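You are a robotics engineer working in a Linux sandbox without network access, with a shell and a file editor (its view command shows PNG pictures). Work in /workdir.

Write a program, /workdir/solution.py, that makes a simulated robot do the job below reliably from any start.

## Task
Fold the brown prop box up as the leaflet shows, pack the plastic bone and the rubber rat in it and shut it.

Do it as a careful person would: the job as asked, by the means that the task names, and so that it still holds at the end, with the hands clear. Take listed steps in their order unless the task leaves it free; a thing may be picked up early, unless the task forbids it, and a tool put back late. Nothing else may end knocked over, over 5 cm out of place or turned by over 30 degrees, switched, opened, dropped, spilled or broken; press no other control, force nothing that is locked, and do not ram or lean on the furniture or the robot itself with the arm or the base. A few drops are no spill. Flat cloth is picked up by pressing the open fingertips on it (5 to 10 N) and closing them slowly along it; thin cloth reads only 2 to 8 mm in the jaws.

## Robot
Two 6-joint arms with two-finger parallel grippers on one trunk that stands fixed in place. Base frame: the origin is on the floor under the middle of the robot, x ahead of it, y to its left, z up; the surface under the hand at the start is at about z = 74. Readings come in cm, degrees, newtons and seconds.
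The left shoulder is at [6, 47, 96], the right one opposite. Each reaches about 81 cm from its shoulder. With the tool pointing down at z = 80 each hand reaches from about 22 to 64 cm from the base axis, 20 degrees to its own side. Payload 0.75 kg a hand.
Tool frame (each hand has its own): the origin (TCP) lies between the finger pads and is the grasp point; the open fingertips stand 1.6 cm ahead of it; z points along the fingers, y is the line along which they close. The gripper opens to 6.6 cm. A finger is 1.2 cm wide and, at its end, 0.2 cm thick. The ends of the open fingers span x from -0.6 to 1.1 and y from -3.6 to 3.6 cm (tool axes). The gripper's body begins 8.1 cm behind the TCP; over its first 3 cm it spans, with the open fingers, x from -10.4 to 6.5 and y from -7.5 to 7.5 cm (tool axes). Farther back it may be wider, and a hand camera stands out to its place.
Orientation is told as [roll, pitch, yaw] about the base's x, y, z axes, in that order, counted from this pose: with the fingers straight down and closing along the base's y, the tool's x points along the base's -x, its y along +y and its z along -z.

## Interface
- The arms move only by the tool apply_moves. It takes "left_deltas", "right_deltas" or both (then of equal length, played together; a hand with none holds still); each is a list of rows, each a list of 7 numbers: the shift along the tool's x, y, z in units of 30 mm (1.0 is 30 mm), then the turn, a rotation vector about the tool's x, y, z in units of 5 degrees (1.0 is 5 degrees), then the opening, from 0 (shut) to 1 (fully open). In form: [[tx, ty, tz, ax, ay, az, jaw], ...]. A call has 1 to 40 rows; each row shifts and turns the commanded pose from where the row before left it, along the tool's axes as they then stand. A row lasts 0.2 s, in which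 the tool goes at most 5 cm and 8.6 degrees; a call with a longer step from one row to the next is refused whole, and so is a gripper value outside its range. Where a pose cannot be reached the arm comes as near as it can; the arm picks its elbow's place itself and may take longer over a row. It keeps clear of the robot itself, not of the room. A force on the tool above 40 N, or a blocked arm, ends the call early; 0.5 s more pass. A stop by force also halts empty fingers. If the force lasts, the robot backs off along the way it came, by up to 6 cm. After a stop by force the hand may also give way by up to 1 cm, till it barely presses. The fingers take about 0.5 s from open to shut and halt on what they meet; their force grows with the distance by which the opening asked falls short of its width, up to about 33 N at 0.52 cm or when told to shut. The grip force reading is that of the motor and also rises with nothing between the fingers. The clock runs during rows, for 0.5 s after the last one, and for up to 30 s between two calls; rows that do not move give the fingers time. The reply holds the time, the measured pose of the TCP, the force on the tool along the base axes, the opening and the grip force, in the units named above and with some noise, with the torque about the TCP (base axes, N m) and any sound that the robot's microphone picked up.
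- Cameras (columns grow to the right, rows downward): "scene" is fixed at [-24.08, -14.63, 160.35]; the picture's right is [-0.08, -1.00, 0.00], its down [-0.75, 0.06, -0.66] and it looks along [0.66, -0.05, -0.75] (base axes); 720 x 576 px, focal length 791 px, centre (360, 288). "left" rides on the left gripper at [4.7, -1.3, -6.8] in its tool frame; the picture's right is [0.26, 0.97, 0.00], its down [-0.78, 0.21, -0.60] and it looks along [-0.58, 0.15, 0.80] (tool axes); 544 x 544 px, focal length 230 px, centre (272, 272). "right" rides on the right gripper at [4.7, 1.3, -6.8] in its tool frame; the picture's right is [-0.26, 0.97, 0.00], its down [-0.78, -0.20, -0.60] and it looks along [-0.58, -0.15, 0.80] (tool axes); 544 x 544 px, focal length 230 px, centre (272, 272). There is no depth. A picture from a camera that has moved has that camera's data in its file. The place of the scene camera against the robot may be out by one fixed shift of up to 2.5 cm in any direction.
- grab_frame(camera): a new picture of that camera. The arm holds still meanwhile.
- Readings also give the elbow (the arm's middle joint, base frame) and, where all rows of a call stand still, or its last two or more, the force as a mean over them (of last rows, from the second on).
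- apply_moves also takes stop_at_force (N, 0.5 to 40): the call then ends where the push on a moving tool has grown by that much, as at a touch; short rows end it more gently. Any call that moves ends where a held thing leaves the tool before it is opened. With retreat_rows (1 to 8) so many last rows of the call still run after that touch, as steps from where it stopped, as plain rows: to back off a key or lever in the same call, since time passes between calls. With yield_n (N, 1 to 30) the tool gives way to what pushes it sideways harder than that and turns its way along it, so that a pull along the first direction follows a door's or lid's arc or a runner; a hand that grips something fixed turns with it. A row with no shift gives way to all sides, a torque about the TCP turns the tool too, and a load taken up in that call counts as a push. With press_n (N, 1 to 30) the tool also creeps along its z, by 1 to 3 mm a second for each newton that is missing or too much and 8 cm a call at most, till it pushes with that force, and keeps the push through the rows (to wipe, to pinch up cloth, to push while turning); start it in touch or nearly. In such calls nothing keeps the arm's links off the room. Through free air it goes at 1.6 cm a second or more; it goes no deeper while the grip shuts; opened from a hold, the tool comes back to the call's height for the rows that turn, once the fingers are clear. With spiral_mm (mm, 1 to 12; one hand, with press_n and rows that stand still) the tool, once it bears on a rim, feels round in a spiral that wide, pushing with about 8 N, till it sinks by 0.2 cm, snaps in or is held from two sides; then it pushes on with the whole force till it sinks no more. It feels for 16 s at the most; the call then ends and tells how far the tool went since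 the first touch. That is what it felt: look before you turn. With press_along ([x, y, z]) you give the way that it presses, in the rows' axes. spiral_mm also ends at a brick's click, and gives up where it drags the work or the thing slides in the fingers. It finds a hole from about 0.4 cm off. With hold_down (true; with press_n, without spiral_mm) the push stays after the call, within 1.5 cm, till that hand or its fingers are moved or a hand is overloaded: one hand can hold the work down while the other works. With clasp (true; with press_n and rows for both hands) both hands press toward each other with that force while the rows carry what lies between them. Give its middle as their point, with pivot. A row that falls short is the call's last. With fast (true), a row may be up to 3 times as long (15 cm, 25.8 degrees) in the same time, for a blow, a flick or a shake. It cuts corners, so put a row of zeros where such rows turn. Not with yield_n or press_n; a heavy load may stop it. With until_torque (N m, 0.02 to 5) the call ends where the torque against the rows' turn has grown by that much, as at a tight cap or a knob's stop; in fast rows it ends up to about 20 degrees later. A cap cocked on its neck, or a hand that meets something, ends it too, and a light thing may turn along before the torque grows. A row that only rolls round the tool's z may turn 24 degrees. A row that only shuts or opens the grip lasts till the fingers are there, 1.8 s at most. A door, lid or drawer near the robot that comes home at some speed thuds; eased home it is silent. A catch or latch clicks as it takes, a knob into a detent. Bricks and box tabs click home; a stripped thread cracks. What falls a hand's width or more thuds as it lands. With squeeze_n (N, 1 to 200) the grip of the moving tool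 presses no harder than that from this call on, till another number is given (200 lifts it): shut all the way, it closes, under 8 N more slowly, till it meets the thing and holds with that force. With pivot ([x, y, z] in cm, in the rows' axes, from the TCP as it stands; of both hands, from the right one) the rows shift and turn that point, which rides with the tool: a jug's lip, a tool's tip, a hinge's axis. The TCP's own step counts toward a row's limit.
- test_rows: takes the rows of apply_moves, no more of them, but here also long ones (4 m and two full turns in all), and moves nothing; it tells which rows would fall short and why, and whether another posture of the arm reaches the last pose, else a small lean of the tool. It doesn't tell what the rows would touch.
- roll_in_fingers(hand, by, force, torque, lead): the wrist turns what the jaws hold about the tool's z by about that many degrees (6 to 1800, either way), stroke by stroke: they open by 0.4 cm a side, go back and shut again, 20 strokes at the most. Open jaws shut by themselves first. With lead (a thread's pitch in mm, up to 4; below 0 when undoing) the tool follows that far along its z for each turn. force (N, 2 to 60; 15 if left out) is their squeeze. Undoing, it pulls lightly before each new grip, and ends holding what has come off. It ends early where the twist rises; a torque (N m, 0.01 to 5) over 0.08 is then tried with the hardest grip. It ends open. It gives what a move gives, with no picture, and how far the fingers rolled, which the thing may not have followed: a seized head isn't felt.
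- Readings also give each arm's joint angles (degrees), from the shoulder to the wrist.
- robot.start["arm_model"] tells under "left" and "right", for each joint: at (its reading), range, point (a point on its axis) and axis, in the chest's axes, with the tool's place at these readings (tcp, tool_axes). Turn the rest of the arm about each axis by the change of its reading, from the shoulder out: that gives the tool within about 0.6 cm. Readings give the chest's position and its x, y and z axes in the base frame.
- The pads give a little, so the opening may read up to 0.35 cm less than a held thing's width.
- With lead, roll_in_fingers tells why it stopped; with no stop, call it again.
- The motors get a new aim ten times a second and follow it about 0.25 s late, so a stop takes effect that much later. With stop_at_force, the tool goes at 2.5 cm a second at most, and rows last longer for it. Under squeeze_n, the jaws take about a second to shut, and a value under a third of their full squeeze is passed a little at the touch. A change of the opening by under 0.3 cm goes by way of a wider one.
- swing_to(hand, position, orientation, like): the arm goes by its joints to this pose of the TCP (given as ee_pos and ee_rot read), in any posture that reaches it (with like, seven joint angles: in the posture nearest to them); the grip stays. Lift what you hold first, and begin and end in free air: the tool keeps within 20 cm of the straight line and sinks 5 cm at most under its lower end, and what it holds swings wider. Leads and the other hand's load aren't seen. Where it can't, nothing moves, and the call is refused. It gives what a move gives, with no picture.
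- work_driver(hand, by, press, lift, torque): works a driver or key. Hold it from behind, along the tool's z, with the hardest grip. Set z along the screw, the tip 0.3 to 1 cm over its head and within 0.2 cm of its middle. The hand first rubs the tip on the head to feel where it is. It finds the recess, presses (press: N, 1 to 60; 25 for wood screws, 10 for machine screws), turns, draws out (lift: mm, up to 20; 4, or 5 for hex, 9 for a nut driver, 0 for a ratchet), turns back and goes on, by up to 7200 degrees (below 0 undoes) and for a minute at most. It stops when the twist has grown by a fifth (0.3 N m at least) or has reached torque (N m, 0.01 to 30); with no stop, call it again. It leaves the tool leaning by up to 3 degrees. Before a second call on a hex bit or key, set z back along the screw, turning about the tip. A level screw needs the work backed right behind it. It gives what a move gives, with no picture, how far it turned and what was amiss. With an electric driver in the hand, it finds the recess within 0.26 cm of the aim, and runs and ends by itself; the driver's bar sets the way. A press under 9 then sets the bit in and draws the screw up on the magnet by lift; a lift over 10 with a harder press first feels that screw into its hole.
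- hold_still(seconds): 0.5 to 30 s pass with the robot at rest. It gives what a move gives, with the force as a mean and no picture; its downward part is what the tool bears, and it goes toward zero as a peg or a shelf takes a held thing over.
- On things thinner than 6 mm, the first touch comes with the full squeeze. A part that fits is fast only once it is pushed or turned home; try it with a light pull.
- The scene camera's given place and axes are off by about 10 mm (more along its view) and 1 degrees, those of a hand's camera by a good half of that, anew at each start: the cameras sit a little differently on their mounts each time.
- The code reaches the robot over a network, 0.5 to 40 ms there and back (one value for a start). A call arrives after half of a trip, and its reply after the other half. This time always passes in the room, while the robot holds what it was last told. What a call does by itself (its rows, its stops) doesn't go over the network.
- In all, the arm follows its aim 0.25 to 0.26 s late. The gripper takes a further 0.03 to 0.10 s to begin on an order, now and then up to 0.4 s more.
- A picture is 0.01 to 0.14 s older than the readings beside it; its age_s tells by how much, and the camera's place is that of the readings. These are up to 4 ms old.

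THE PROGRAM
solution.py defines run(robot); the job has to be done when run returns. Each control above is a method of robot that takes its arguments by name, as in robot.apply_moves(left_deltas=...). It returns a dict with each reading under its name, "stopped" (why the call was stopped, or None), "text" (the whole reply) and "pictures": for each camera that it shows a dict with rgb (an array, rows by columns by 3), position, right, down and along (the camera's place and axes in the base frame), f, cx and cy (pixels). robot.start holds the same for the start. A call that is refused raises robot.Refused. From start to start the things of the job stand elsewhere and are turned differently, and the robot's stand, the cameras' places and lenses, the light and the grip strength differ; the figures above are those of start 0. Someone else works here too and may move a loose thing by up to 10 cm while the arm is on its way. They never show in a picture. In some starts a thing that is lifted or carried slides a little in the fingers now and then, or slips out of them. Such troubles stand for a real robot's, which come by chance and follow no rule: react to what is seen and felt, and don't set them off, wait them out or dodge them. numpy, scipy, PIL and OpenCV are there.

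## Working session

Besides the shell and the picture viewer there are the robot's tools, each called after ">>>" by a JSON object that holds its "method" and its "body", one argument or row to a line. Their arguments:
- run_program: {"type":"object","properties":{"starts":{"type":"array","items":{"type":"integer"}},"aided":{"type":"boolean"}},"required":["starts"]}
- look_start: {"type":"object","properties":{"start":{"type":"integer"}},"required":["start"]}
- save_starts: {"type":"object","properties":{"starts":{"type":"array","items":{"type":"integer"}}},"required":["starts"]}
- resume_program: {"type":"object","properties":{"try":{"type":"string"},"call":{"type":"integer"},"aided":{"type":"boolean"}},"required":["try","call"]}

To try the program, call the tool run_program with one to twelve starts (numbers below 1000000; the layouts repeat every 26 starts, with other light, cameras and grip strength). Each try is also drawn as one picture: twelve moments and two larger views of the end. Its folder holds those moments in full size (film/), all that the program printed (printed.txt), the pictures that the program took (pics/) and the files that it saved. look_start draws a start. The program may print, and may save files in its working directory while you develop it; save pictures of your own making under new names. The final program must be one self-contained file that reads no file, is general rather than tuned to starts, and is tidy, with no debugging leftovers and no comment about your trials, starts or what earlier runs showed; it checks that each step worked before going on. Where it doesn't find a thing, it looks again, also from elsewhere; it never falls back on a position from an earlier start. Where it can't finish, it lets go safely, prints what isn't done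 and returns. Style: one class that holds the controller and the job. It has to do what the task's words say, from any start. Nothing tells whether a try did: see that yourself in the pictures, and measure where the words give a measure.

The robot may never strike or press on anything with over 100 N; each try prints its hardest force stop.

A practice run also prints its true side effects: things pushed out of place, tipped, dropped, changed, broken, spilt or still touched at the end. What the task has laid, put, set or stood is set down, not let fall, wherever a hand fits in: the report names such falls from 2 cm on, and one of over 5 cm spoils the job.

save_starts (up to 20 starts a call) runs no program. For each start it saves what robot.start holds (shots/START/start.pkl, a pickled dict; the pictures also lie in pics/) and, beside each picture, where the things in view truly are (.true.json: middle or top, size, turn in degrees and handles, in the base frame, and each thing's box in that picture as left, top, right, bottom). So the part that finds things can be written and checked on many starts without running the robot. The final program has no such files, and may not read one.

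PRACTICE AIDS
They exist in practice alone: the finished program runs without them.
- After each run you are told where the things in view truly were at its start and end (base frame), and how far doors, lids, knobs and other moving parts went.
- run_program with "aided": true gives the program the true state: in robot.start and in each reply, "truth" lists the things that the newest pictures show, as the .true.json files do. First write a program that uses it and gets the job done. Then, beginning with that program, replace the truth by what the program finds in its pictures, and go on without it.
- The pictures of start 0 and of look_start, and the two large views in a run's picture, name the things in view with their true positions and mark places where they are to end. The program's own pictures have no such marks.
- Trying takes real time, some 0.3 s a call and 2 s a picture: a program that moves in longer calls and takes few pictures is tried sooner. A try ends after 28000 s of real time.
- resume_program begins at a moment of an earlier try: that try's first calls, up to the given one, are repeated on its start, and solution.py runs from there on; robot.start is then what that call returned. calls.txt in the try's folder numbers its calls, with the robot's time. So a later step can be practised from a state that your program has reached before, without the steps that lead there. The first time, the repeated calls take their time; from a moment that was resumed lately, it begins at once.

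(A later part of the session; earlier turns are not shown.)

```bash
cd /workdir && cat fin/h_fold.py
```

```text
    # ------------------------------------------------------------ folding with one hand

    def seat(self, flap, inside, angle, width, roll, press):
        """Set the inner fingertip on the card and the outer one beside the panel's edge."""
        origin, frame = self.frame()
        beyond = .3 * unit((origin + frame @ flap.hinge - SHOULDER['right']) * [1, 1, 0]) @ frame
        self.approach('right', *(flap.way(inside, z, roll, width).shifted(beyond) for z in (7, flap.length * sin(angle) + 1.5, 1.2)))
        self.move('right', flap.way(inside, .2, roll, width, press=3, rows=3), flap.way(inside, .2, roll, width, press=press, rows=4))

    def stroke(self, flap, angle, squeeze, dip, top=42, on_to=0, hold=4):
        """Pinch the panel's edge and roll the hand, so that friction lifts it.  Gives the angle reached, or None if it slips."""
        flap = flap.toed(4)
        inside = max(-2.4, flap.length * cos(angle) + .65 + .2 * (angle < 8) - OPEN)
        level = (dip - np.degrees(.22 / flap.span(inside, 0, angle))) * (angle < 20)
        width, way = flap.span(inside, level, angle), partial(flap.way, inside, .2)
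        self.seat(flap, inside, angle, min(OPEN, width + 1), level, PINCHING[0][2])
        pinch = [way(level + roll, width, width - bite, press, inward=inward) for roll, bite, press, inward in PINCHING]
        self.move('right', way(level, width, width, PINCHING[0][2], 3), *pinch, squeeze_n=8)
        place = inside + (angle < 28) * max(0, width - self.width('right') - .15)       # the card may have slid under the inner finger
        roll, peak, ways, eased = level + PINCHING[-1][0], angle, [], 19
        caught = angle > 28 or self.reply['right_grip_force'] > 3

        def against(a, roll, bite, press):
            return way(roll, flap.gap(place, roll, a), flap.gap(place, roll, a) - bite, press)

        if caught:
            for roll in np.linspace(roll + 3, top, int(top / 4)):
                peak = roll + np.degrees(np.arcsin(min(.95, sin(angle) - place * sin(roll) / flap.length)))
                width = flap.span(place, roll, peak)
                ways.append(way(roll, width, width - 1.5, np.interp(roll, [20, 42], [26, 22]), inward=6))
            self.move('right', *ways, squeeze_n=squeeze)
            caught = self.reply['right_grip_force'] > 3 or peak > top + 35
        if caught:
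            if on_to > peak > top + 40:
                self.move('right', *(against(a, top, .3, eased) for a in np.linspace(peak, on_to, 8)), squeeze_n=22, learn=False)
                peak = on_to
            self.wait(hold)
        rest = max(angle, .55 * (peak - 25))
        wide, half = min(OPEN, flap.gap(place, 0, rest) + 1.2), roll / 2 * (peak <= 90)
        if peak > 90:
            back = [against(a, np.interp(a, [rest, 90, peak], [0, 5, top]), -.3, eased) for a in np.linspace(peak, rest, 12)[1:]]
        else:
            back = [way(roll - 1, width, press=15), way(roll - 2, wide, press=14, rows=4), way(half, wide, press=10)]
        self.move('right', *back, way(half, wide, press=10, rows=2), flap.way(inside, 1.2, half, wide, rows=3),
                  flap.way(inside, 7, 0, wide), learn=False)
        return peak if caught else None

    def overbend(self, flap, angle, schedule, hold):
        """Bend a half-raised panel far beyond upright and hold it there, so that it springs back to upright."""
        inside, press = max(-4.3, flap.length * cos(angle) - 5.8), schedule[0][2]
        wide = min(OPEN, flap.gap(inside, 0, angle) + 1)
        self.seat(flap, inside, angle, wide, 0, press)
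        angles, rolls, presses = np.array([(angle, 0, press)] + [row for row in schedule if row[0] > angle + 4]).T

        def against(a, bite, share):
            roll = np.interp(a, angles, rolls)
            width = flap.gap(inside, roll, a)
            return flap.way(inside, .2, roll, width, width - bite, share * np.interp(a, angles, presses))

        sweep = np.linspace(angle, angles[-1], int((angles[-1] - angle) / 5) + 2)
        self.move('right', *(against(a, .2, 1) for a in sweep), squeeze_n=30, learn=False)
        self.wait(hold)
        self.move('right', *(against(a, 0, .8) for a in sweep[::-2] if a > .6 * angles[-1] - 14),
                  flap.way(inside, .2, 0, wide, press=press / 2, rows=3), learn=False)
        self.move('right', flap.way(inside, 1, 0, wide, rows=3), flap.way(inside, 7, 0, wide))
        return angles[-1]

    def sprung_back(self, name, before, peak, spread=5):
        """A crease has been bent to `peak`, if all went well; otherwise it is as before."""
        hoped = max(before, .62 * (peak - 12))
        self.disturbed()
        self.expect(name, .35 * before + .65 * hoped, max(spread, (hoped - before) / 3))

    def crease(self, name, goal, enough, schedule):
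        """Work a panel up until it stands at `goal` by itself."""
        slips = overbends = 0
        for _ in range(12):
            flap, = self.arrange(name, Flap.outlooks)
            angle = self.angle(name)
            if angle < 55:
                peak = self.stroke(flap, angle, 15 if angle < 28 else 11, DIPS[slips], on_to=min(125, 1.67 * goal + 20))
            else:
                peak, overbends = self.overbend(flap, angle, schedule, 7 + 6 * overbends), overbends + 1
            slips += peak is None
            self.sprung_back(name, angle, peak or 30, 9)
            for ear in (other for other in NAMES if PANELS[other][0] == name and angle >= 55):
                self.expect(ear, self.angle(ear) - 2, 4.5)
            if self.angle(name) < 28:
                self.locate('right', flap.side_looks())
                self.fresh = None
            self.locate('right', flap.outlooks())
            if self.angle(name) >= goal or slips == len(DIPS) or overbends == 2:
                break
        if self.angle(name) < enough:
            raise Stuck(f'the {name} does not stay up')

    def turn_ear(self, name):
        """Sweep an ear in, past its place, until it stays across the end of the tray."""
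        for attempt in range(5):
            second = bool(self.angle(name) > 24)
            ear = self.arrange(name, lambda *ears: ears[second].outlooks())[second]
            ear = replace(ear, wall=self.angle(PANELS[name][0]))
            angle, peak = self.angle(name), ear.sweep[-1][1] + 5 * max(0, attempt - 1) * second
            start = angle if second else angle - 14
            self.approach('right', *(ear.astride(start, z) for z in (8.5, 6, 1.5)), ear.way(start, 1, wider=3))
            self.move('right', ear.way(start, press=3, rows=3, wider=3), ear.way(start, press=11, rows=3, wider=3))
            self.move('right', *(ear.way(a, press=11, wider=max(0, angle - a) / 5) for a in np.linspace(start, peak, int((peak - start) / 6))),
                      squeeze_n=15, learn=False)
            self.wait(6 if second else .5)
            rest = .6 * (peak - 14) - 4
            self.move('right', *(ear.way(a, press=6) for a in np.linspace(peak, rest, 5)), ear.way(rest, press=4.5, rows=2, wider=1),
                      ear.way(rest, 1.2, rows=3, wider=1), ear.way(rest, 8, wider=1), learn=False)
            self.sprung_back(name, angle, peak - 10)
            self.disturbed(.5, 4)
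            self.locate('right', replace(ear, sweep=EAR_SWEEPS[1]).outlooks())
            if self.angle(name) > 73 - 3 * max(0, attempt - 1):
                return
        raise Stuck(f'the {name} does not stay in')

    def inner_slope(self):
        """The angle from the top of the front wall to the free edge of the inner wall."""
        inner = self.angle('inner wall')
        return self.angle('wall top') + atan2(4.58 * sin(inner), .68 + 4.58 * cos(inner))

    def lift_inner_edge(self):
        """Raise the edge of the inner wall just enough for a finger to get under it."""
        for dip in DIPS:
            flap, = self.arrange('inner wall', Flap.outlooks)
            lifted = self.stroke(flap, max(0, self.inner_slope()), 12, dip, top=30, hold=3) is not None
            self.disturbed()
            for name in ('wall top', 'inner wall'):
                self.expect(name, self.angle(name) + 3 * lifted, 3.5)
            self.locate('right', flap.outlooks())
            if self.inner_slope() >= (7 if lifted else 11):
                return
        if self.inner_slope() < 4:
            raise Stuck('the inner wall cannot be lifted')

    # ------------------------------------------------------------ folding with both hands

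    def hold(self, hand, way, press):
        self.travel(hand, way.raised(11))
        self.touch_down(hand, replace(way, push=-press * UP))
        self.disturbed(.3, 1)

    def bend_wall_top(self):
        """With the front wall held flat, bend the inner wall up at the crease on top of the front wall."""
        for goal in (7, 12, 16):
            if self.inner_slope() < goal:
                self.lift_inner_edge()
            left, holder = self.arrange('wall top', Across.front_outlooks)
            self.hold('right', holder, 25)
            self.locate('left', left.front_outlooks())
            start = self.inner_slope()
            self.move('left', left.front((22, 7), 46, 2.5), left.front((21, 2), 46, 2.5), left.front((20, .2), 46, 2.5, push=(0, -2), rows=4))
            for angles in ((0, start, start + 10, start + 20), (max(45, start + 25), 58, 70), (82, 94, 104)):
                self.move('left', *map(left.under_inner_wall, angles), learn=False)
            self.wait(5)
            self.move('left', left.under_inner_wall(80), left.under_inner_wall(60), left.front((20, 3), 50, 2.5),
                      left.front((20, 8), 46, 2.5), learn=False)
            self.lift_off('right')
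            self.sprung_back('wall top', start, 96)
            self.expect('inner wall', self.angle('inner wall'), 2.5)
            self.locate('left', left.front_outlooks())
            if self.inner_slope() > 40:
                return
        raise Stuck('the top of the front wall does not bend')

    def lift_front_wall(self, left):
        """Pull the front wall up by the inner wall, far enough for the fingers to get behind it."""
        for _ in range(3):
            if self.angle('front wall') > 13:
                return
            grip = partial(left.round_inner_wall, top=self.inner_slope())
            wall = self.angle('front wall')
            self.move('left', grip(wall, width=3.2, out=8), grip(wall, width=3.2, out=4))
            self.move('left', grip(wall, width=3.2), grip(wall, width=0, rows=5), grip(wall, width=0, rows=3), squeeze_n=25, learn=False)
            self.move('left', *(grip(a, width=0, lift=min(6, a / 3)) for a in (max(wall, 10), 20, 30, 36)))
            self.wait(3)
            self.move('left', grip(22, width=0), grip(22, width=3.2, rows=4), grip(22, width=3.2, out=5))
            self.disturbed(.3, 1)
            self.expect('front wall', 15, 7)
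            self.locate('left', left.front_outlooks())
        if self.angle('front wall') < 10:
            raise Stuck('the front wall does not come up')

    def roll_in(self, left):
        """Stand the front wall up and turn the inner wall down over the ears."""
        wall = self.angle('front wall')
        if wall < 38:
            self.move('left', left.front((17.3, 8), 30), left.front((16, 3.5), 42), left.front((15, 1.2), 50))
            for angles in ((wall - 5, wall + 5, wall + 15), (max(48, wall + 20), 60), (72, 80, 86)):
                self.move('left', *map(left.under_front_wall, angles))
            self.wait(3)
            self.move('left', left.under_front_wall(65), left.under_front_wall(45, .5), left.rolling_in(0, 1.5))
        else:
            self.move('left', left.rolling_in(0, 4), left.rolling_in(0, 1.5))
        for stage in range(len(ROLLING) - 1):
            self.move('left', *map(left.rolling_in, np.linspace(stage, stage + 1, 6)[stage > 0:]), squeeze_n=40, learn=False)
        self.move('left', left.front((8.85, .1), 6, 3.3, push=(-2, -5), rows=5), left.front((8.85, 0), 6, 3.3, push=(-2, -7), rows=3), learn=False)
        for width, jaw, press in ((2.4, 2.4, 4), (1.7, 1.6, 3), (1.1, .8, 0), (1, 0, 0)):
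            self.move('left', left.front((8.85, .1), 5, width, jaw, (0, -press), 5), learn=False)
        self.move('left', left.front((9, .6), 5, 1.3, 0, rows=2), left.front((9.6, .8), 5, 2.6, rows=4), learn=False)

    def pull_home(self, left):
        """Squeeze the rolled wall at its foot and pull it down until its tabs click into the base."""
        self.move('left', left.front((9.6, .9), 1, 2.6, rows=3))
        for squeeze, pulls in ((10, (16,)), (33, (15, 28, 10, 30))):
            self.move('left', left.front((8.85, .9), 1, 1, .8, rows=5), left.front((8.85, .9), 1, 1, 0, rows=5), squeeze_n=squeeze, learn=False)
            for pull in pulls:
                if self.heard.count('click') < 2:
                    self.move('left', left.front((8.85, .7), 1, 1, 0, (0, -pull), 5), learn=False)
        self.move('left', left.front((8.85, .9), 1, 1, 0, rows=3), left.front((9.6, 1), 2, 2.6, rows=4), left.front((9.6, 7.5), 6, 2.6))

    def press_rim(self):
        """Press the top of the rolled wall flat."""
        way, = self.arrange('wall rim', lambda way: [way.raised(8)])
        self.move('right', way.raised(5), way.raised(1))
        for press in (5, 15, 25):
            self.move('right', replace(way, push=-press * UP, rows=4), learn=False)
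        self.lift_off('right', 8)
        self.disturbed(.5, 1.5)
        self.locate('right', [way.raised(8)])

    def roll_front_wall(self):
        for _ in range(3):
            left, holder = self.arrange('front wall', Across.front_outlooks)
            self.hold('right', holder, 25)
            self.locate('left', left.front_outlooks())
            if self.angle('front wall') < 78:
                self.lift_front_wall(left)
                self.roll_in(left)
            else:
                self.move('left', left.front((9.6, 8), 3, 2.8), left.front((9.6, 4), 2, 2.8))
            self.pull_home(left)
            self.lift_off('right')
            self.disturbed(.6, 1.5)
            locked = 'click' in self.heard
            for name, angle, spread in (('front wall', 89, 12), ('wall top', 82, 6), ('inner wall', 97, 12), ('left side', 90, 3),
                                        ('right side', 90, 3), ('left front ear', 90, 4), ('right front ear', 90, 4)):
                self.expect(name, angle, 1.5 if locked else spread)
            self.locate('left', left.front_outlooks())
            if self.angle('front wall') > 78:
                self.press_rim()
                if 'click' in self.heard:
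                    self.expect('wall top', 92, 2)
                    self.expect('inner wall', 88, 2)
                    self.locked = True
                    return
        raise Stuck('the tabs of the front wall do not lock')

    def raise_back_wall(self):
        """With the base held down, swing the lid up by its flap, which creases the back wall."""
        for _ in range(3):
            right, holder = self.arrange('back wall', lambda right, _: right.flap_outlooks(self.angle('back wall'), self.angle('lid flap')))
            if 'left' not in self.studied:
                self.study('left', 5)
            self.hold('left', holder, 20)
            start = self.angle('back wall') + self.angle('lid')
            self.locate('right', right.flap_outlooks(start, self.angle('lid flap')))
            grip = partial(right.round_lid_flap, flap=self.angle('lid flap'))
            self.move('right', grip(start, width=3.5, out=7), grip(start, width=3.5, out=3))
            self.move('right', grip(start, width=3.5), grip(start, width=0, rows=5), grip(start, width=0), squeeze_n=15, learn=False)
            for rises in ((8, 16), (24, 35), (50, 65), (80,)):
                self.move('right', *(grip(max(rise, start), width=0, lift=1) for rise in rises))
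            self.wait(3)
            self.move('right', grip(60, width=0), grip(40, width=0), grip(40, width=3.5, rows=4), grip(40, width=3.5, out=5))
            self.lift_off('left')
            self.disturbed(.6, 1.5)
            self.expect('back wall', 22, 8)
            self.expect('lid', 3, 4.5)
            self.locate('right', right.flap_outlooks(30, self.angle('lid flap')))
            if self.angle('back wall') + self.angle('lid') > 18:
                return
        raise Stuck('the back wall does not come up')

    def lid_is_shut(self):
        return self.angle('back wall') + self.angle('lid') > 174

    def press_lid(self, right):
        self.move('right', right.on_lid(5.7, 7), right.on_lid(5.6, 12), learn=False)
        self.wait(10)
        self.move('right', right.on_lid(5.9, rows=3), right.on_lid(7, rows=3), right.on_lid(14))

    def check_lid(self, right):
        """Look at the lid after it has had time to spring open."""
        self.wait(8)
        self.disturbed(1, 2)
        for name, angle, spread in (('back wall', 87, 4), ('lid', 88, 14), ('lid flap', 86, 4), ('left back ear', 90, 2), ('right back ear', 90, 2)):
            self.expect(name, angle, spread)
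        self.locate('right', [right.between((y, z), roll, OPEN) for y, z, roll in ((5, 20, -14), (0, 21, -25))])

    def shut(self):
        """Hold the front wall, swing the lid over, tuck its flap in behind the wall and press it home."""
        for _ in range(3):
            right, left = self.arrange('lid', lambda right, _: right.lid_outlooks())
            self.locate('left', [replace(left.on_wall_top(11, 4), jaw=OPEN)])
            self.move('left', left.on_wall_top(8, 2.5), left.on_wall_top(5.6, 1.2))
            self.move('left', left.on_wall_top(5.55, -.1, rows=4))
            self.move('left', left.on_wall_top(5.2, press=3, rows=3), left.on_wall_top(5.2, press=20, rows=5))
            self.disturbed(.3, 1)
            self.locate('right', right.lid_outlooks())
            wall, lid = self.angle('back wall'), self.angle('lid')
            behind = right.behind_lid(wall, lid, 14, -65, push=0, off=4)
            self.travel('right', right.between((-36, 24), -40))
            self.move('right', right.between((min(-33, behind.p[1] - 4), behind.p[2] + 2), -65), behind)
            for ways in right.closing(wall, lid, self.angle('lid flap')):
                self.move('right', *ways, squeeze_n=40, learn=False)
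            self.move('left', left.on_wall_top(5.2, rows=4), left.on_wall_top(5.6, 1.5, rows=3), left.on_wall_top(11, 7))
            self.move('right', right.tucking(8, 8.4, (0, -5), 1.2), learn=False)
            self.press_lid(right)
            self.expect('back wall', 88, 2)
            self.expect('lid', 92, 2)
            self.park('left')
            self.check_lid(right)
            if not self.lid_is_shut() and self.angle('back wall') + self.angle('lid') > 163:
                self.move('right', right.on_lid(11))
                self.press_lid(right)
                self.check_lid(right)
            if self.lid_is_shut():
                return
        raise Stuck('the lid does not stay shut')
```

```bash
cd /workdir && cat fin/f_core.py
```

```text
# ---------------------------------------------------------------- the controller and the job

class Stuck(Exception):
    """The job cannot go on."""


@dataclass
class Arm:
    q: np.ndarray               # the joint angles wanted
    sent: tuple                 # the pose last commanded
    jaw: float
    tip: tuple
    push: np.ndarray            # the force wanted, in base axes
    direction: np.ndarray       # the way each joint last went, which sets its friction
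    bias: np.ndarray            # the learnt rest of each joint's lag
    bias_variance: np.ndarray


# The estimate: errors of both arms and of the scene camera, the box's x, y, yaw, and all fold angles
STATE = {'left': slice(0, 30), 'right': slice(30, 60), 'scene': slice(60, 66), 'box': slice(66, 69), 'folds': slice(69, 84)}
STATION_GRID = range(30, 55, 2), range(-34, 5, 2), range(-42, 43, 6)     # places considered for the box
STATIONS = np.array(list(product(*STATION_GRID)), float)
PARKED = {'left': (vec(21, 25, 103), about(2, -90) @ DOWN), 'right': (vec(29, -45, 104), DOWN)}


class BoxJob:
    def __init__(self, robot):
        self.robot, self.reply = robot, robot.start
        self.arms = {h: Arm(read_joints(h, self.reply), read_pose(h, self.reply), self.reply[h + '_grip_width'], tuple(TIP),
                            np.zeros(3), np.zeros(6), np.zeros(6), np.ones(6)) for h in HANDS}
        self.state = np.zeros(84)
        self.state[STATE['box']] = 42, -12, 0
        self.doubt = np.diag(np.r_[ARM_ERROR, ARM_ERROR, [1.6] * 3, [.9] * 3, 12, 12, 25, [.2] * len(NAMES)] ** 2)
        self.colours = {}       # the table's colour as each camera sees it
        self.lenses = {}        # each hand's camera as a view in the tool's frame, with what the fingers hide
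        self.room = None        # distance to whatever may stand in an arm's way, over the floor plan
        self.table = None       # distance to the edge of the free table top
        self.items = {}         # (x, y, yaw) of the things still on the table
        self.packed = {}        # (x, y, yaw) in the box frame of those in the box
        self.moves = Counter()  # how often each thing has been moved aside
        self.steps, self.margins = plan_steps(), {}
        self.studied = set()    # the hands whose errors have been measured
        self.fresh = None       # the camera that has seen the box since it was last touched
        self.heard = ''         # the sounds since the front wall was first rolled
        self.locked = False     # whether the front wall has clicked home

    # ------------------------------------------------------------ driving the soft arms

    def call(self, control, **arguments):
        self.reply = getattr(self.robot, control)(**arguments)
        self.heard += ' '.join(line for line in self.reply['text'].split('\n') if line.startswith('heard'))
        return self.reply

    def wait(self, seconds):
        self.call('hold_still', seconds=seconds)

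    def width(self, hand):
        return self.reply[hand + '_grip_width']

    def command(self, hand, share=1.):
        """The pose to command so that the arm, with its sag and friction, rests where wanted and pushes as wanted."""
        arm = self.arms[hand]
        tcp, tool, axes, points = forward(hand, arm.q)
        load = gravity_torque(tcp, tool, axes, points)[0] - 6.5
        trail, push = arm.direction * (FRICTION + [0, .1 * load, 0, 0, 0, 0]), share * arm.push
        if push.any():      # friction reads as force too: keep the two together under the robot's force stop
            friction = np.linalg.lstsq(np.hstack([cross(axes, tcp - points) / 100, axes]), trail * STIFFNESS, rcond=None)[0][:3]
            shares = np.arange(1, .6, -.04)
            felt = np.linalg.norm(friction + shares[:, None] * push, axis=1)
            push = push * shares[np.argmax(felt < max(40, felt.min() + 1.5))]
        strain = cross(axes, tcp + tool @ arm.tip - points) / 100 @ push / STIFFNESS
        return forward(hand, arm.q + trail + strain + arm.bias - [0, .39 + .22 * load, .05, 0, 0, 0])[:2]

    def next_row(self, hand, share=1.):
        arm, (tcp, tool) = self.arms[hand], self.command(hand, share)
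        position, frame = arm.sent
        shift, spin = frame.T @ (tcp - position), rotvec(frame.T @ tool)
        scale = 1 / max(1, np.linalg.norm(shift) / 4.8, np.linalg.norm(spin) / 8.4)
        arm.sent = position + frame @ shift * scale, frame @ turn(spin * scale)
        return [float(x) for x in (*(shift * scale / 3), *(spin * scale / 5), np.clip(arm.jaw / OPEN, 0, 1))]

    def play(self, hand, steps, learn=True, retries=2, smooth=False, **options):
        """Go through steps of (joint angles, push, jaw); where a call ends early, go on from there.  True if all were done."""
        arm, done, misses = self.arms[hand], 0, 0
        while True:
            start = read_joints(hand, self.reply)
            at, run, rows, marks = arm.q if np.linalg.norm(arm.push) > 5 else start, np.zeros(6), [], []
            for i in range(done, len(steps)):
                change = steps[i][0] - at
                going = (change * arm.direction > 0) | (abs(change) > .12)
                direction = np.where(going, np.sign(change), arm.direction)
                run, at = (direction == arm.direction) * run + going * abs(change), np.where(going, steps[i][0], at)
                reverses, arm.direction = (abs(direction - arm.direction) * FRICTION).max() > .9, direction
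                for step in [(arm.q, arm.push, arm.jaw)] * bool(reverses and not smooth) + [steps[i]] * (1 + (i == len(steps) - 1)):
                    arm.q, arm.push, arm.jaw = step
                    rows.append(self.next_row(hand))
                    marks.append((i, replace(arm)))
            last = self.send(hand, rows, **options)
            if last is None:
                break
            done, mark = marks[last]
            if self.reply['stopped']:
                self.resume(hand, steps[done][0] - (steps[done - 1][0] if done else start))
                retries -= 1
            else:       # out of reach: the robot's aim stays at the nearest pose that it can take
                vars(arm).update(vars(mark))
                if not arm.push.any():
                    arm.q = read_joints(hand, self.reply)
                    arm.sent = self.command(hand)
                done, misses = done + 1, misses + 1
            if retries < 0 or misses > 8 or done == len(steps):
                return retries >= 0 and abs(steps[-1][0] - arm.q).max() < 3
        gripping = self.reply[hand + '_grip_force'] > 8 and self.width(hand) > .1
        if np.linalg.norm(arm.push) < 8 and not gripping and (learn or arm.push.any()):
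            noise = vec(.15, .17, .3, .6, .3, .8) ** 2 + arm.push.any() * vec(1.2, .5, .3, 1, .8, .5) ** 2
            variance = arm.bias_variance + .03 * noise
            gain = variance / (variance + noise) * (run > .7)
            lag = np.clip(arm.q - read_joints(hand, self.reply), -2, 2)
            arm.bias, arm.bias_variance = arm.bias + gain * lag, variance * (1 - gain) + .01
        return True

    def send(self, hand, rows, **options):
        """Play rows; if they end early, gives the index of the last one."""
        for first in range(0, len(rows), 40):
            reply = self.call('apply_moves', **{hand + '_deltas': rows[first:first + 40]}, **options)
            why = reply['stopped'] or ''.join(re.findall('out of reach.*', reply['text']))
            if why:
                row = re.search(r'row (\d+)', why)
                return min(len(rows) - 1, first + (int(row.group(1)) - 1 if row else 0))
        return None

    def resume(self, hand, heading):
        """A stop leaves both arms aimed where they stand: take that up, and press again with a hand that holds."""
        for h, arm in self.arms.items():
            arm.sent, arm.bias, arm.bias_variance = read_pose(h, self.reply), np.zeros(6), np.ones(6)
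        arm = self.arms[hand]
        arm.q, arm.push, arm.direction = read_joints(hand, self.reply), np.zeros(3), np.zeros(6)
        arm.bias = np.clip(1.25 * heading, -FRICTION, FRICTION)
        for h in HANDS:
            if self.arms[h].push.any():
                self.call('apply_moves', **{h + '_deltas': [self.next_row(h, share) for share in (.3, .6, .8, 1, 1)]})

    def solve(self, hand, way, near=None):
        """Motor angles that truly bring the tool to a pose given in the box frame, or None."""
        goal = way.carried(*self.frame())
        tcp, tool = goal.tcp, goal.R
        for _ in range(2):
            q = joints_for(hand, tcp, tool, near)
            if q is None:
                return None
            real_tcp, real_tool, _ = true_pose(hand, q, self.state[STATE[hand]])
            tcp, tool = tcp + goal.tcp - real_tcp, goal.R @ real_tool.T @ tool
        q = joints_for(hand, tcp, tool, near)
        return None if q is None or joint_margin(q) < -6 else np.clip(q, *(JOINT_RANGE + [3, -3]).T)

    def in_box(self, way):
        origin, frame = self.frame()
        return way.carried(-frame.T @ origin, frame.T)

    def here(self, hand, measured=False):
        """The hand's pose in the box frame: as wanted, or as read."""
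        arm = self.arms[hand]
        tcp, tool, _ = true_pose(hand, read_joints(hand, self.reply) if measured else arm.q, self.state[STATE[hand]])
        return self.in_box(Way(tcp + tool @ arm.tip, tool, arm.jaw, arm.push, tip=arm.tip))

    def move(self, hand, *ways, step=2, **options):
        """Go in straight lines through poses given in the box frame."""
        arm, frame, steps = self.arms[hand], self.frame()[1], []
        arm.tip = ways[0].tip
        last, q = self.here(hand), arm.q
        for way in ways:
            spin, more = rotvec(way.R @ last.R.T), np.subtract(way.push, last.push)
            count = int(np.ceil(max(way.rows, np.linalg.norm(way.p - last.p) / step, np.linalg.norm(spin) / 5,
                                    np.linalg.norm(more) / 4) - 1e-3))
            for t in np.arange(1, count + 1) / count:
                q = self.solve(hand, replace(way, p=last.p + t * (way.p - last.p), R=turn(t * spin) @ last.R), q)
                if q is None:
                    raise Stuck(f'the {hand} hand cannot reach its work')
                steps.append((q, (frame @ (last.push + t * more)).round(6), last.jaw + t * (way.jaw - last.jaw)))
            last = way
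        return self.play(hand, steps, **options)

    def approach(self, hand, *ways):
        """A move that should touch nothing."""
        if not self.move(hand, *ways, retries=0):
            raise Stuck(f'the {hand} hand met something on its way')

    # ------------------------------------------------------------ free air

    def arm_margin(self, hand, tcp, tool, jaw=OPEN, reach=57):
        """How far (cm, roughly) any array of poses in the base frame is from the arm's limits and from obstacles."""
        q, elbow, stretch = inverse(hand, tcp, tool)
        corners = tcp[..., None, :] + GRIPPER_CORNERS @ np.swapaxes(tool, -1, -2)
        trunk = np.min([np.maximum(corners[..., 0] - 19, corners[..., 2] - 86).min(-1), np.maximum(tcp[..., 0] - 21, tcp[..., 2] - 92),
                        np.linalg.norm((tcp - SHOULDER[hand])[..., :2], axis=-1) - 19], 0)
        margins = [joint_margin(q) / 4 - 1, (q[..., 4] - 12) / 4, reach - stretch, trunk, (corners[..., 2].min(-1) - TABLE_Z) * 3]
        if self.room is not None:
            balls, radii = hand_balls(tcp, tool, jaw)
            forearm = elbow[..., None, :] + (balls[..., len(GRIPPER) - 1, :] - elbow)[..., None, :] * np.arange(4)[:, None] / 4
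            margins += [(floor_plan(self.room, balls) - radii).min(-1), floor_plan(self.room, forearm).min(-1) - 4]
        return np.min(margins, 0), q

    def card_points(self):
        """Points all over the box as it now stands, in the base frame."""
        origin, frame = self.frame()
        return origin + box_points(self.state[STATE['folds']]) @ frame.T

    def air_margin(self, hand, poses, jaw):
        """The margin of poses (TCP, axes) that are to touch nothing: not the box, the things or the other hand."""
        tcp, tool = (np.array(x) for x in zip(*poses))
        balls, radii = hand_balls(tcp, tool, jaw)
        card = self.card_points()
        other = HANDS[hand == 'left']
        other_balls, other_radii = hand_balls(*forward(other, self.arms[other].q)[:2], self.arms[other].jaw)
        margins = [self.arm_margin(hand, tcp, tool, jaw, 60)[0] + 2,
                   (balls[..., 2] - radii).min(-1) - TABLE_Z - 3.5,
                   (np.linalg.norm(balls[:, :, None] - other_balls, axis=-1) - radii[:, None] - other_radii).min((1, 2)) - 2,
                   (cKDTree(card).query(balls)[0] - radii).min(-1) - 1]
        return np.min(margins, 0)

    def swing(self, hand, goal, jaw, **options):
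        """Go to joint angles by the route that keeps best clear: direct, higher up, or drawn back."""
        arm = self.arms[hand]

        def detour(q, lift, pull):
            tcp, tool = forward(hand, q)[:2]
            return joints_for(hand, tcp + lift * UP - pull * unit((tcp - SHOULDER[hand]) * [1, 1, 0]), tool, q)

        def spread(route):
            stops, path = [arm.q, *route, goal], []
            for a, b in zip(stops, stops[1:]):
                (p0, r0), (p1, r1) = forward(hand, a)[:2], forward(hand, b)[:2]
                count = 1 + int(max(abs(b - a).max() / 6, np.linalg.norm(p1 - p0) / 3.5, np.linalg.norm(rotvec(r0.T @ r1)) / 6.5))
                path += [a + (b - a) * t for t in np.arange(1, count + 1) / count]
            return path

        home = joints_for(hand, *PARKED[hand])
        detours = [[]] + [[detour(arm.q, *d), detour(goal, *d)] for d in ((6, 0), (13, 3), (6, 10), (13, 18))]
        detours += [[detour(arm.q, 8, 4), home, detour(goal, 8, 4)], [home]]
        ends = min(1, self.air_margin(hand, [forward(hand, q)[:2] for q in (arm.q, goal)], jaw).min() - .3)
        best = -np.inf, None
        for route in detours:
            if best[0] < ends and all(q is not None for q in route):
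                path = spread(route)
                margin = self.air_margin(hand, [forward(hand, q)[:2] for q in path], jaw).min()
                if margin > best[0] + .2:
                    best = margin, path
        return self.play(hand, [(q, np.zeros(3), jaw) for q in best[1]], smooth=True, **options)

    def travel(self, hand, way, **options):
        goal = self.solve(hand, way)
        if goal is None:
            raise Stuck(f'the {hand} hand cannot reach its work')
        self.arms[hand].tip = way.tip
        return self.swing(hand, goal, way.jaw, **options)

    def park(self, hand):
        goal = joints_for(hand, *PARKED[hand])
        if abs(goal - self.arms[hand].q).max() > 3:
            self.swing(hand, goal, OPEN)

    def draw_back(self, hand):
        """From the start pose: straight back towards the trunk before anything else."""
        tcp, tool = forward(hand, self.arms[hand].q)[:2]
        back = vec(min(tcp[0], PARKED[hand][0][0] + 4), tcp[1], max(tcp[2], 101))
        for position, axes in ((back, tool), (back, PARKED[hand][1])):
            self.move(hand, self.in_box(Way(position, axes, tip=(0, 0, 0))), step=3.5, smooth=True)
        self.park(hand)

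    # ------------------------------------------------------------ keeping track of the box

    def frame(self):
        return box_frame(self.state[STATE['box']])

    def angle(self, name):
        return self.state[STATE['folds']][INDEX[name]]

    def spread(self, part):
        return np.sqrt(np.diag(self.doubt)[STATE[part]])

    def disturbed(self, shift=1.2, spin=3.):
        """The box has been touched: it may have slid, and its creases may have crept."""
        folds, self.fresh = self.state[STATE['folds']], None
        creep = np.where((folds > 3) & ~(self.locked & HELD_BY_TABS), 1.2, .15)
        self.doubt[66:, 66:] += np.diag(np.r_[shift, shift, spin, creep] ** 2)

    def expect(self, name, angle, spread):
        i = STATE['folds'].start + INDEX[name]
        self.state[i], self.doubt[i], self.doubt[:, i] = angle, 0, 0
        self.doubt[i, i] = spread ** 2

    def shoot(self, camera):
        picture = self.robot.grab_frame(camera=camera)['pictures'][camera]
        return camera, picture, None if camera == 'scene' else read_joints(camera, self.reply)

    def camera(self, name, picture, q):
        """A camera's true axes (rows) and place in the base frame, and how they depend on the estimate."""
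        error = self.state[STATE[name]]
        axes, eye = np.array([picture[k] for k in ('right', 'down', 'along')], float).T, np.array(picture['position'], float)
        if name == 'scene':
            axes, eye, jacobian = turn(error[3:]) @ axes, eye + error[:3], np.eye(6)
        else:
            read_tcp, read_tool = forward(name, q)[:2]
            tcp, tool, jacobian = true_pose(name, q, error)
            axes, eye = tool @ turn(error[9:12]) @ read_tool.T @ axes, tcp + tool @ (read_tool.T @ (eye - read_tcp) + error[6:9])
            jacobian[:3] += np.radians(cross(jacobian[3:].T, eye - tcp).T)
            jacobian[:3, 6:9] = jacobian[3:, 9:12] = tool
        u, _, vt = np.linalg.svd(axes)
        return (u @ vt).T, eye, jacobian

    def view(self, shot):
        """A shot, prepared, with its camera in the base frame but heights counted from the table."""
        name, picture, q = shot
        axes, eye, _ = self.camera(*shot)
        view = prepare(picture, self.colours.get(name, np.zeros(3)))
        view.axes, view.eye = axes, eye - TABLE_Z * UP
        if name not in self.colours:
            rays = view.rays(np.moveaxis(np.indices(view.tint.shape)[::-1], 0, -1))
            ground = view.eye[:2] - rays[..., :2] * view.eye[2] / np.minimum(rays[..., 2:], -.01)
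            where = (ground[..., 0] > 28) & (np.linalg.norm(ground - self.state[STATE['box']][:2] + [0, 6], axis=-1) < 28)
            colour = table_colour(picture['rgb'], where) if where.sum() > 5000 else None
            if colour is None:
                return None
            self.colours[name] = colour
            return self.view(shot)
        if name in HANDS:
            tcp, tool = forward(name, q)[:2]
            hidden = np.minimum(view.hidden, self.lenses.get(name, view).hidden)
            self.lenses[name] = replace(view, axes=axes @ tool, eye=tool.T @ (eye - tcp), hidden=hidden)
        return view

    def interpret(self, shot, view, doubt, guess=None):
        """Fit the box to a shot, afresh or from a guessed change: share and number of points matched, estimate, doubt, change."""
        axes, eye, jacobian = self.camera(*shot)
        state, folds = self.state.copy(), self.state[STATE['folds']].copy()

        def from_box():
            origin, frame = box_frame(state[STATE['box']])
            view.axes, view.eye = axes @ frame, frame.T @ (eye - origin)
            return origin, frame

        origin, frame = from_box()
        shift, _, spin = np.sqrt(np.diag(doubt)[STATE['box']])
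        if shift > 8:
            found = search_box(view, folds, min(2.5 * shift, 32), min(3 * spin, 72))
            state[STATE['box']] += *(frame[:2, :2] @ found[:2]), found[2]
            origin, frame = from_box()
        link = np.zeros((6 + len(NAMES), len(state)))
        link[:6, STATE[shot[0]]], link[6:, STATE['folds']] = jacobian, np.eye(len(NAMES))
        link[[0, 1, 5], [66, 67, 68]], link[:3, 68] = -1, -np.radians(cross(UP, eye - origin))
        link[:6] = np.kron(np.eye(2), frame.T) @ link[:6]
        prior = link @ doubt @ link.T + np.diag(np.r_[[.05] * 3, [.1] * 3, [.3] * len(NAMES)] ** 2)
        if guess is None:
            change, left, hits, share = self.fit(view, folds, prior)
        else:
            change, left, hits, share = fit_edges(view, folds, prior, guess, (2.8, 2, 1.4, 1.1, 1))
            share *= change @ np.linalg.solve(prior, change) < 45
        gain = doubt @ link.T @ np.linalg.inv(prior)
        doubt = doubt - gain @ (prior - left) @ gain.T
        return share, hits, state + gain @ change, (doubt + doubt.T) / 2, change

    fit = staticmethod(fit_box)

    def update(self, shot, slack=5):
        """Correct the estimate by a shot.  False if it does not fit even with the box moved and its creases off by `slack`."""
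        known, view = shot[0] in self.colours, self.view(shot)
        if view is None:
            return False
        fit = self.interpret(shot, view, self.doubt)
        if fit[0] < .82:
            worked = MOVED_BY @ (self.state[STATE['folds']] > 15)
            moved = self.interpret(shot, view, self.doubt + np.diag(np.r_[np.zeros(66), 5, 5, 10, slack * worked] ** 2))
            if moved[0] > max(fit[0] + .1, .78) and moved[1] > fit[1]:
                fit = self.interpret(shot, view, self.doubt, guess=moved[4])
                fit = moved if fit[0] < moved[0] - .05 else fit
        share, hits, state, doubt, _ = fit
        if hits < 35 or share < .7:
            if not known:
                del self.colours[shot[0]]
            return False
        self.state, self.doubt, self.fresh = state, doubt, shot[0]
        return True

    def look(self, camera, **options):
        return self.update(self.shoot(camera), **options)
```

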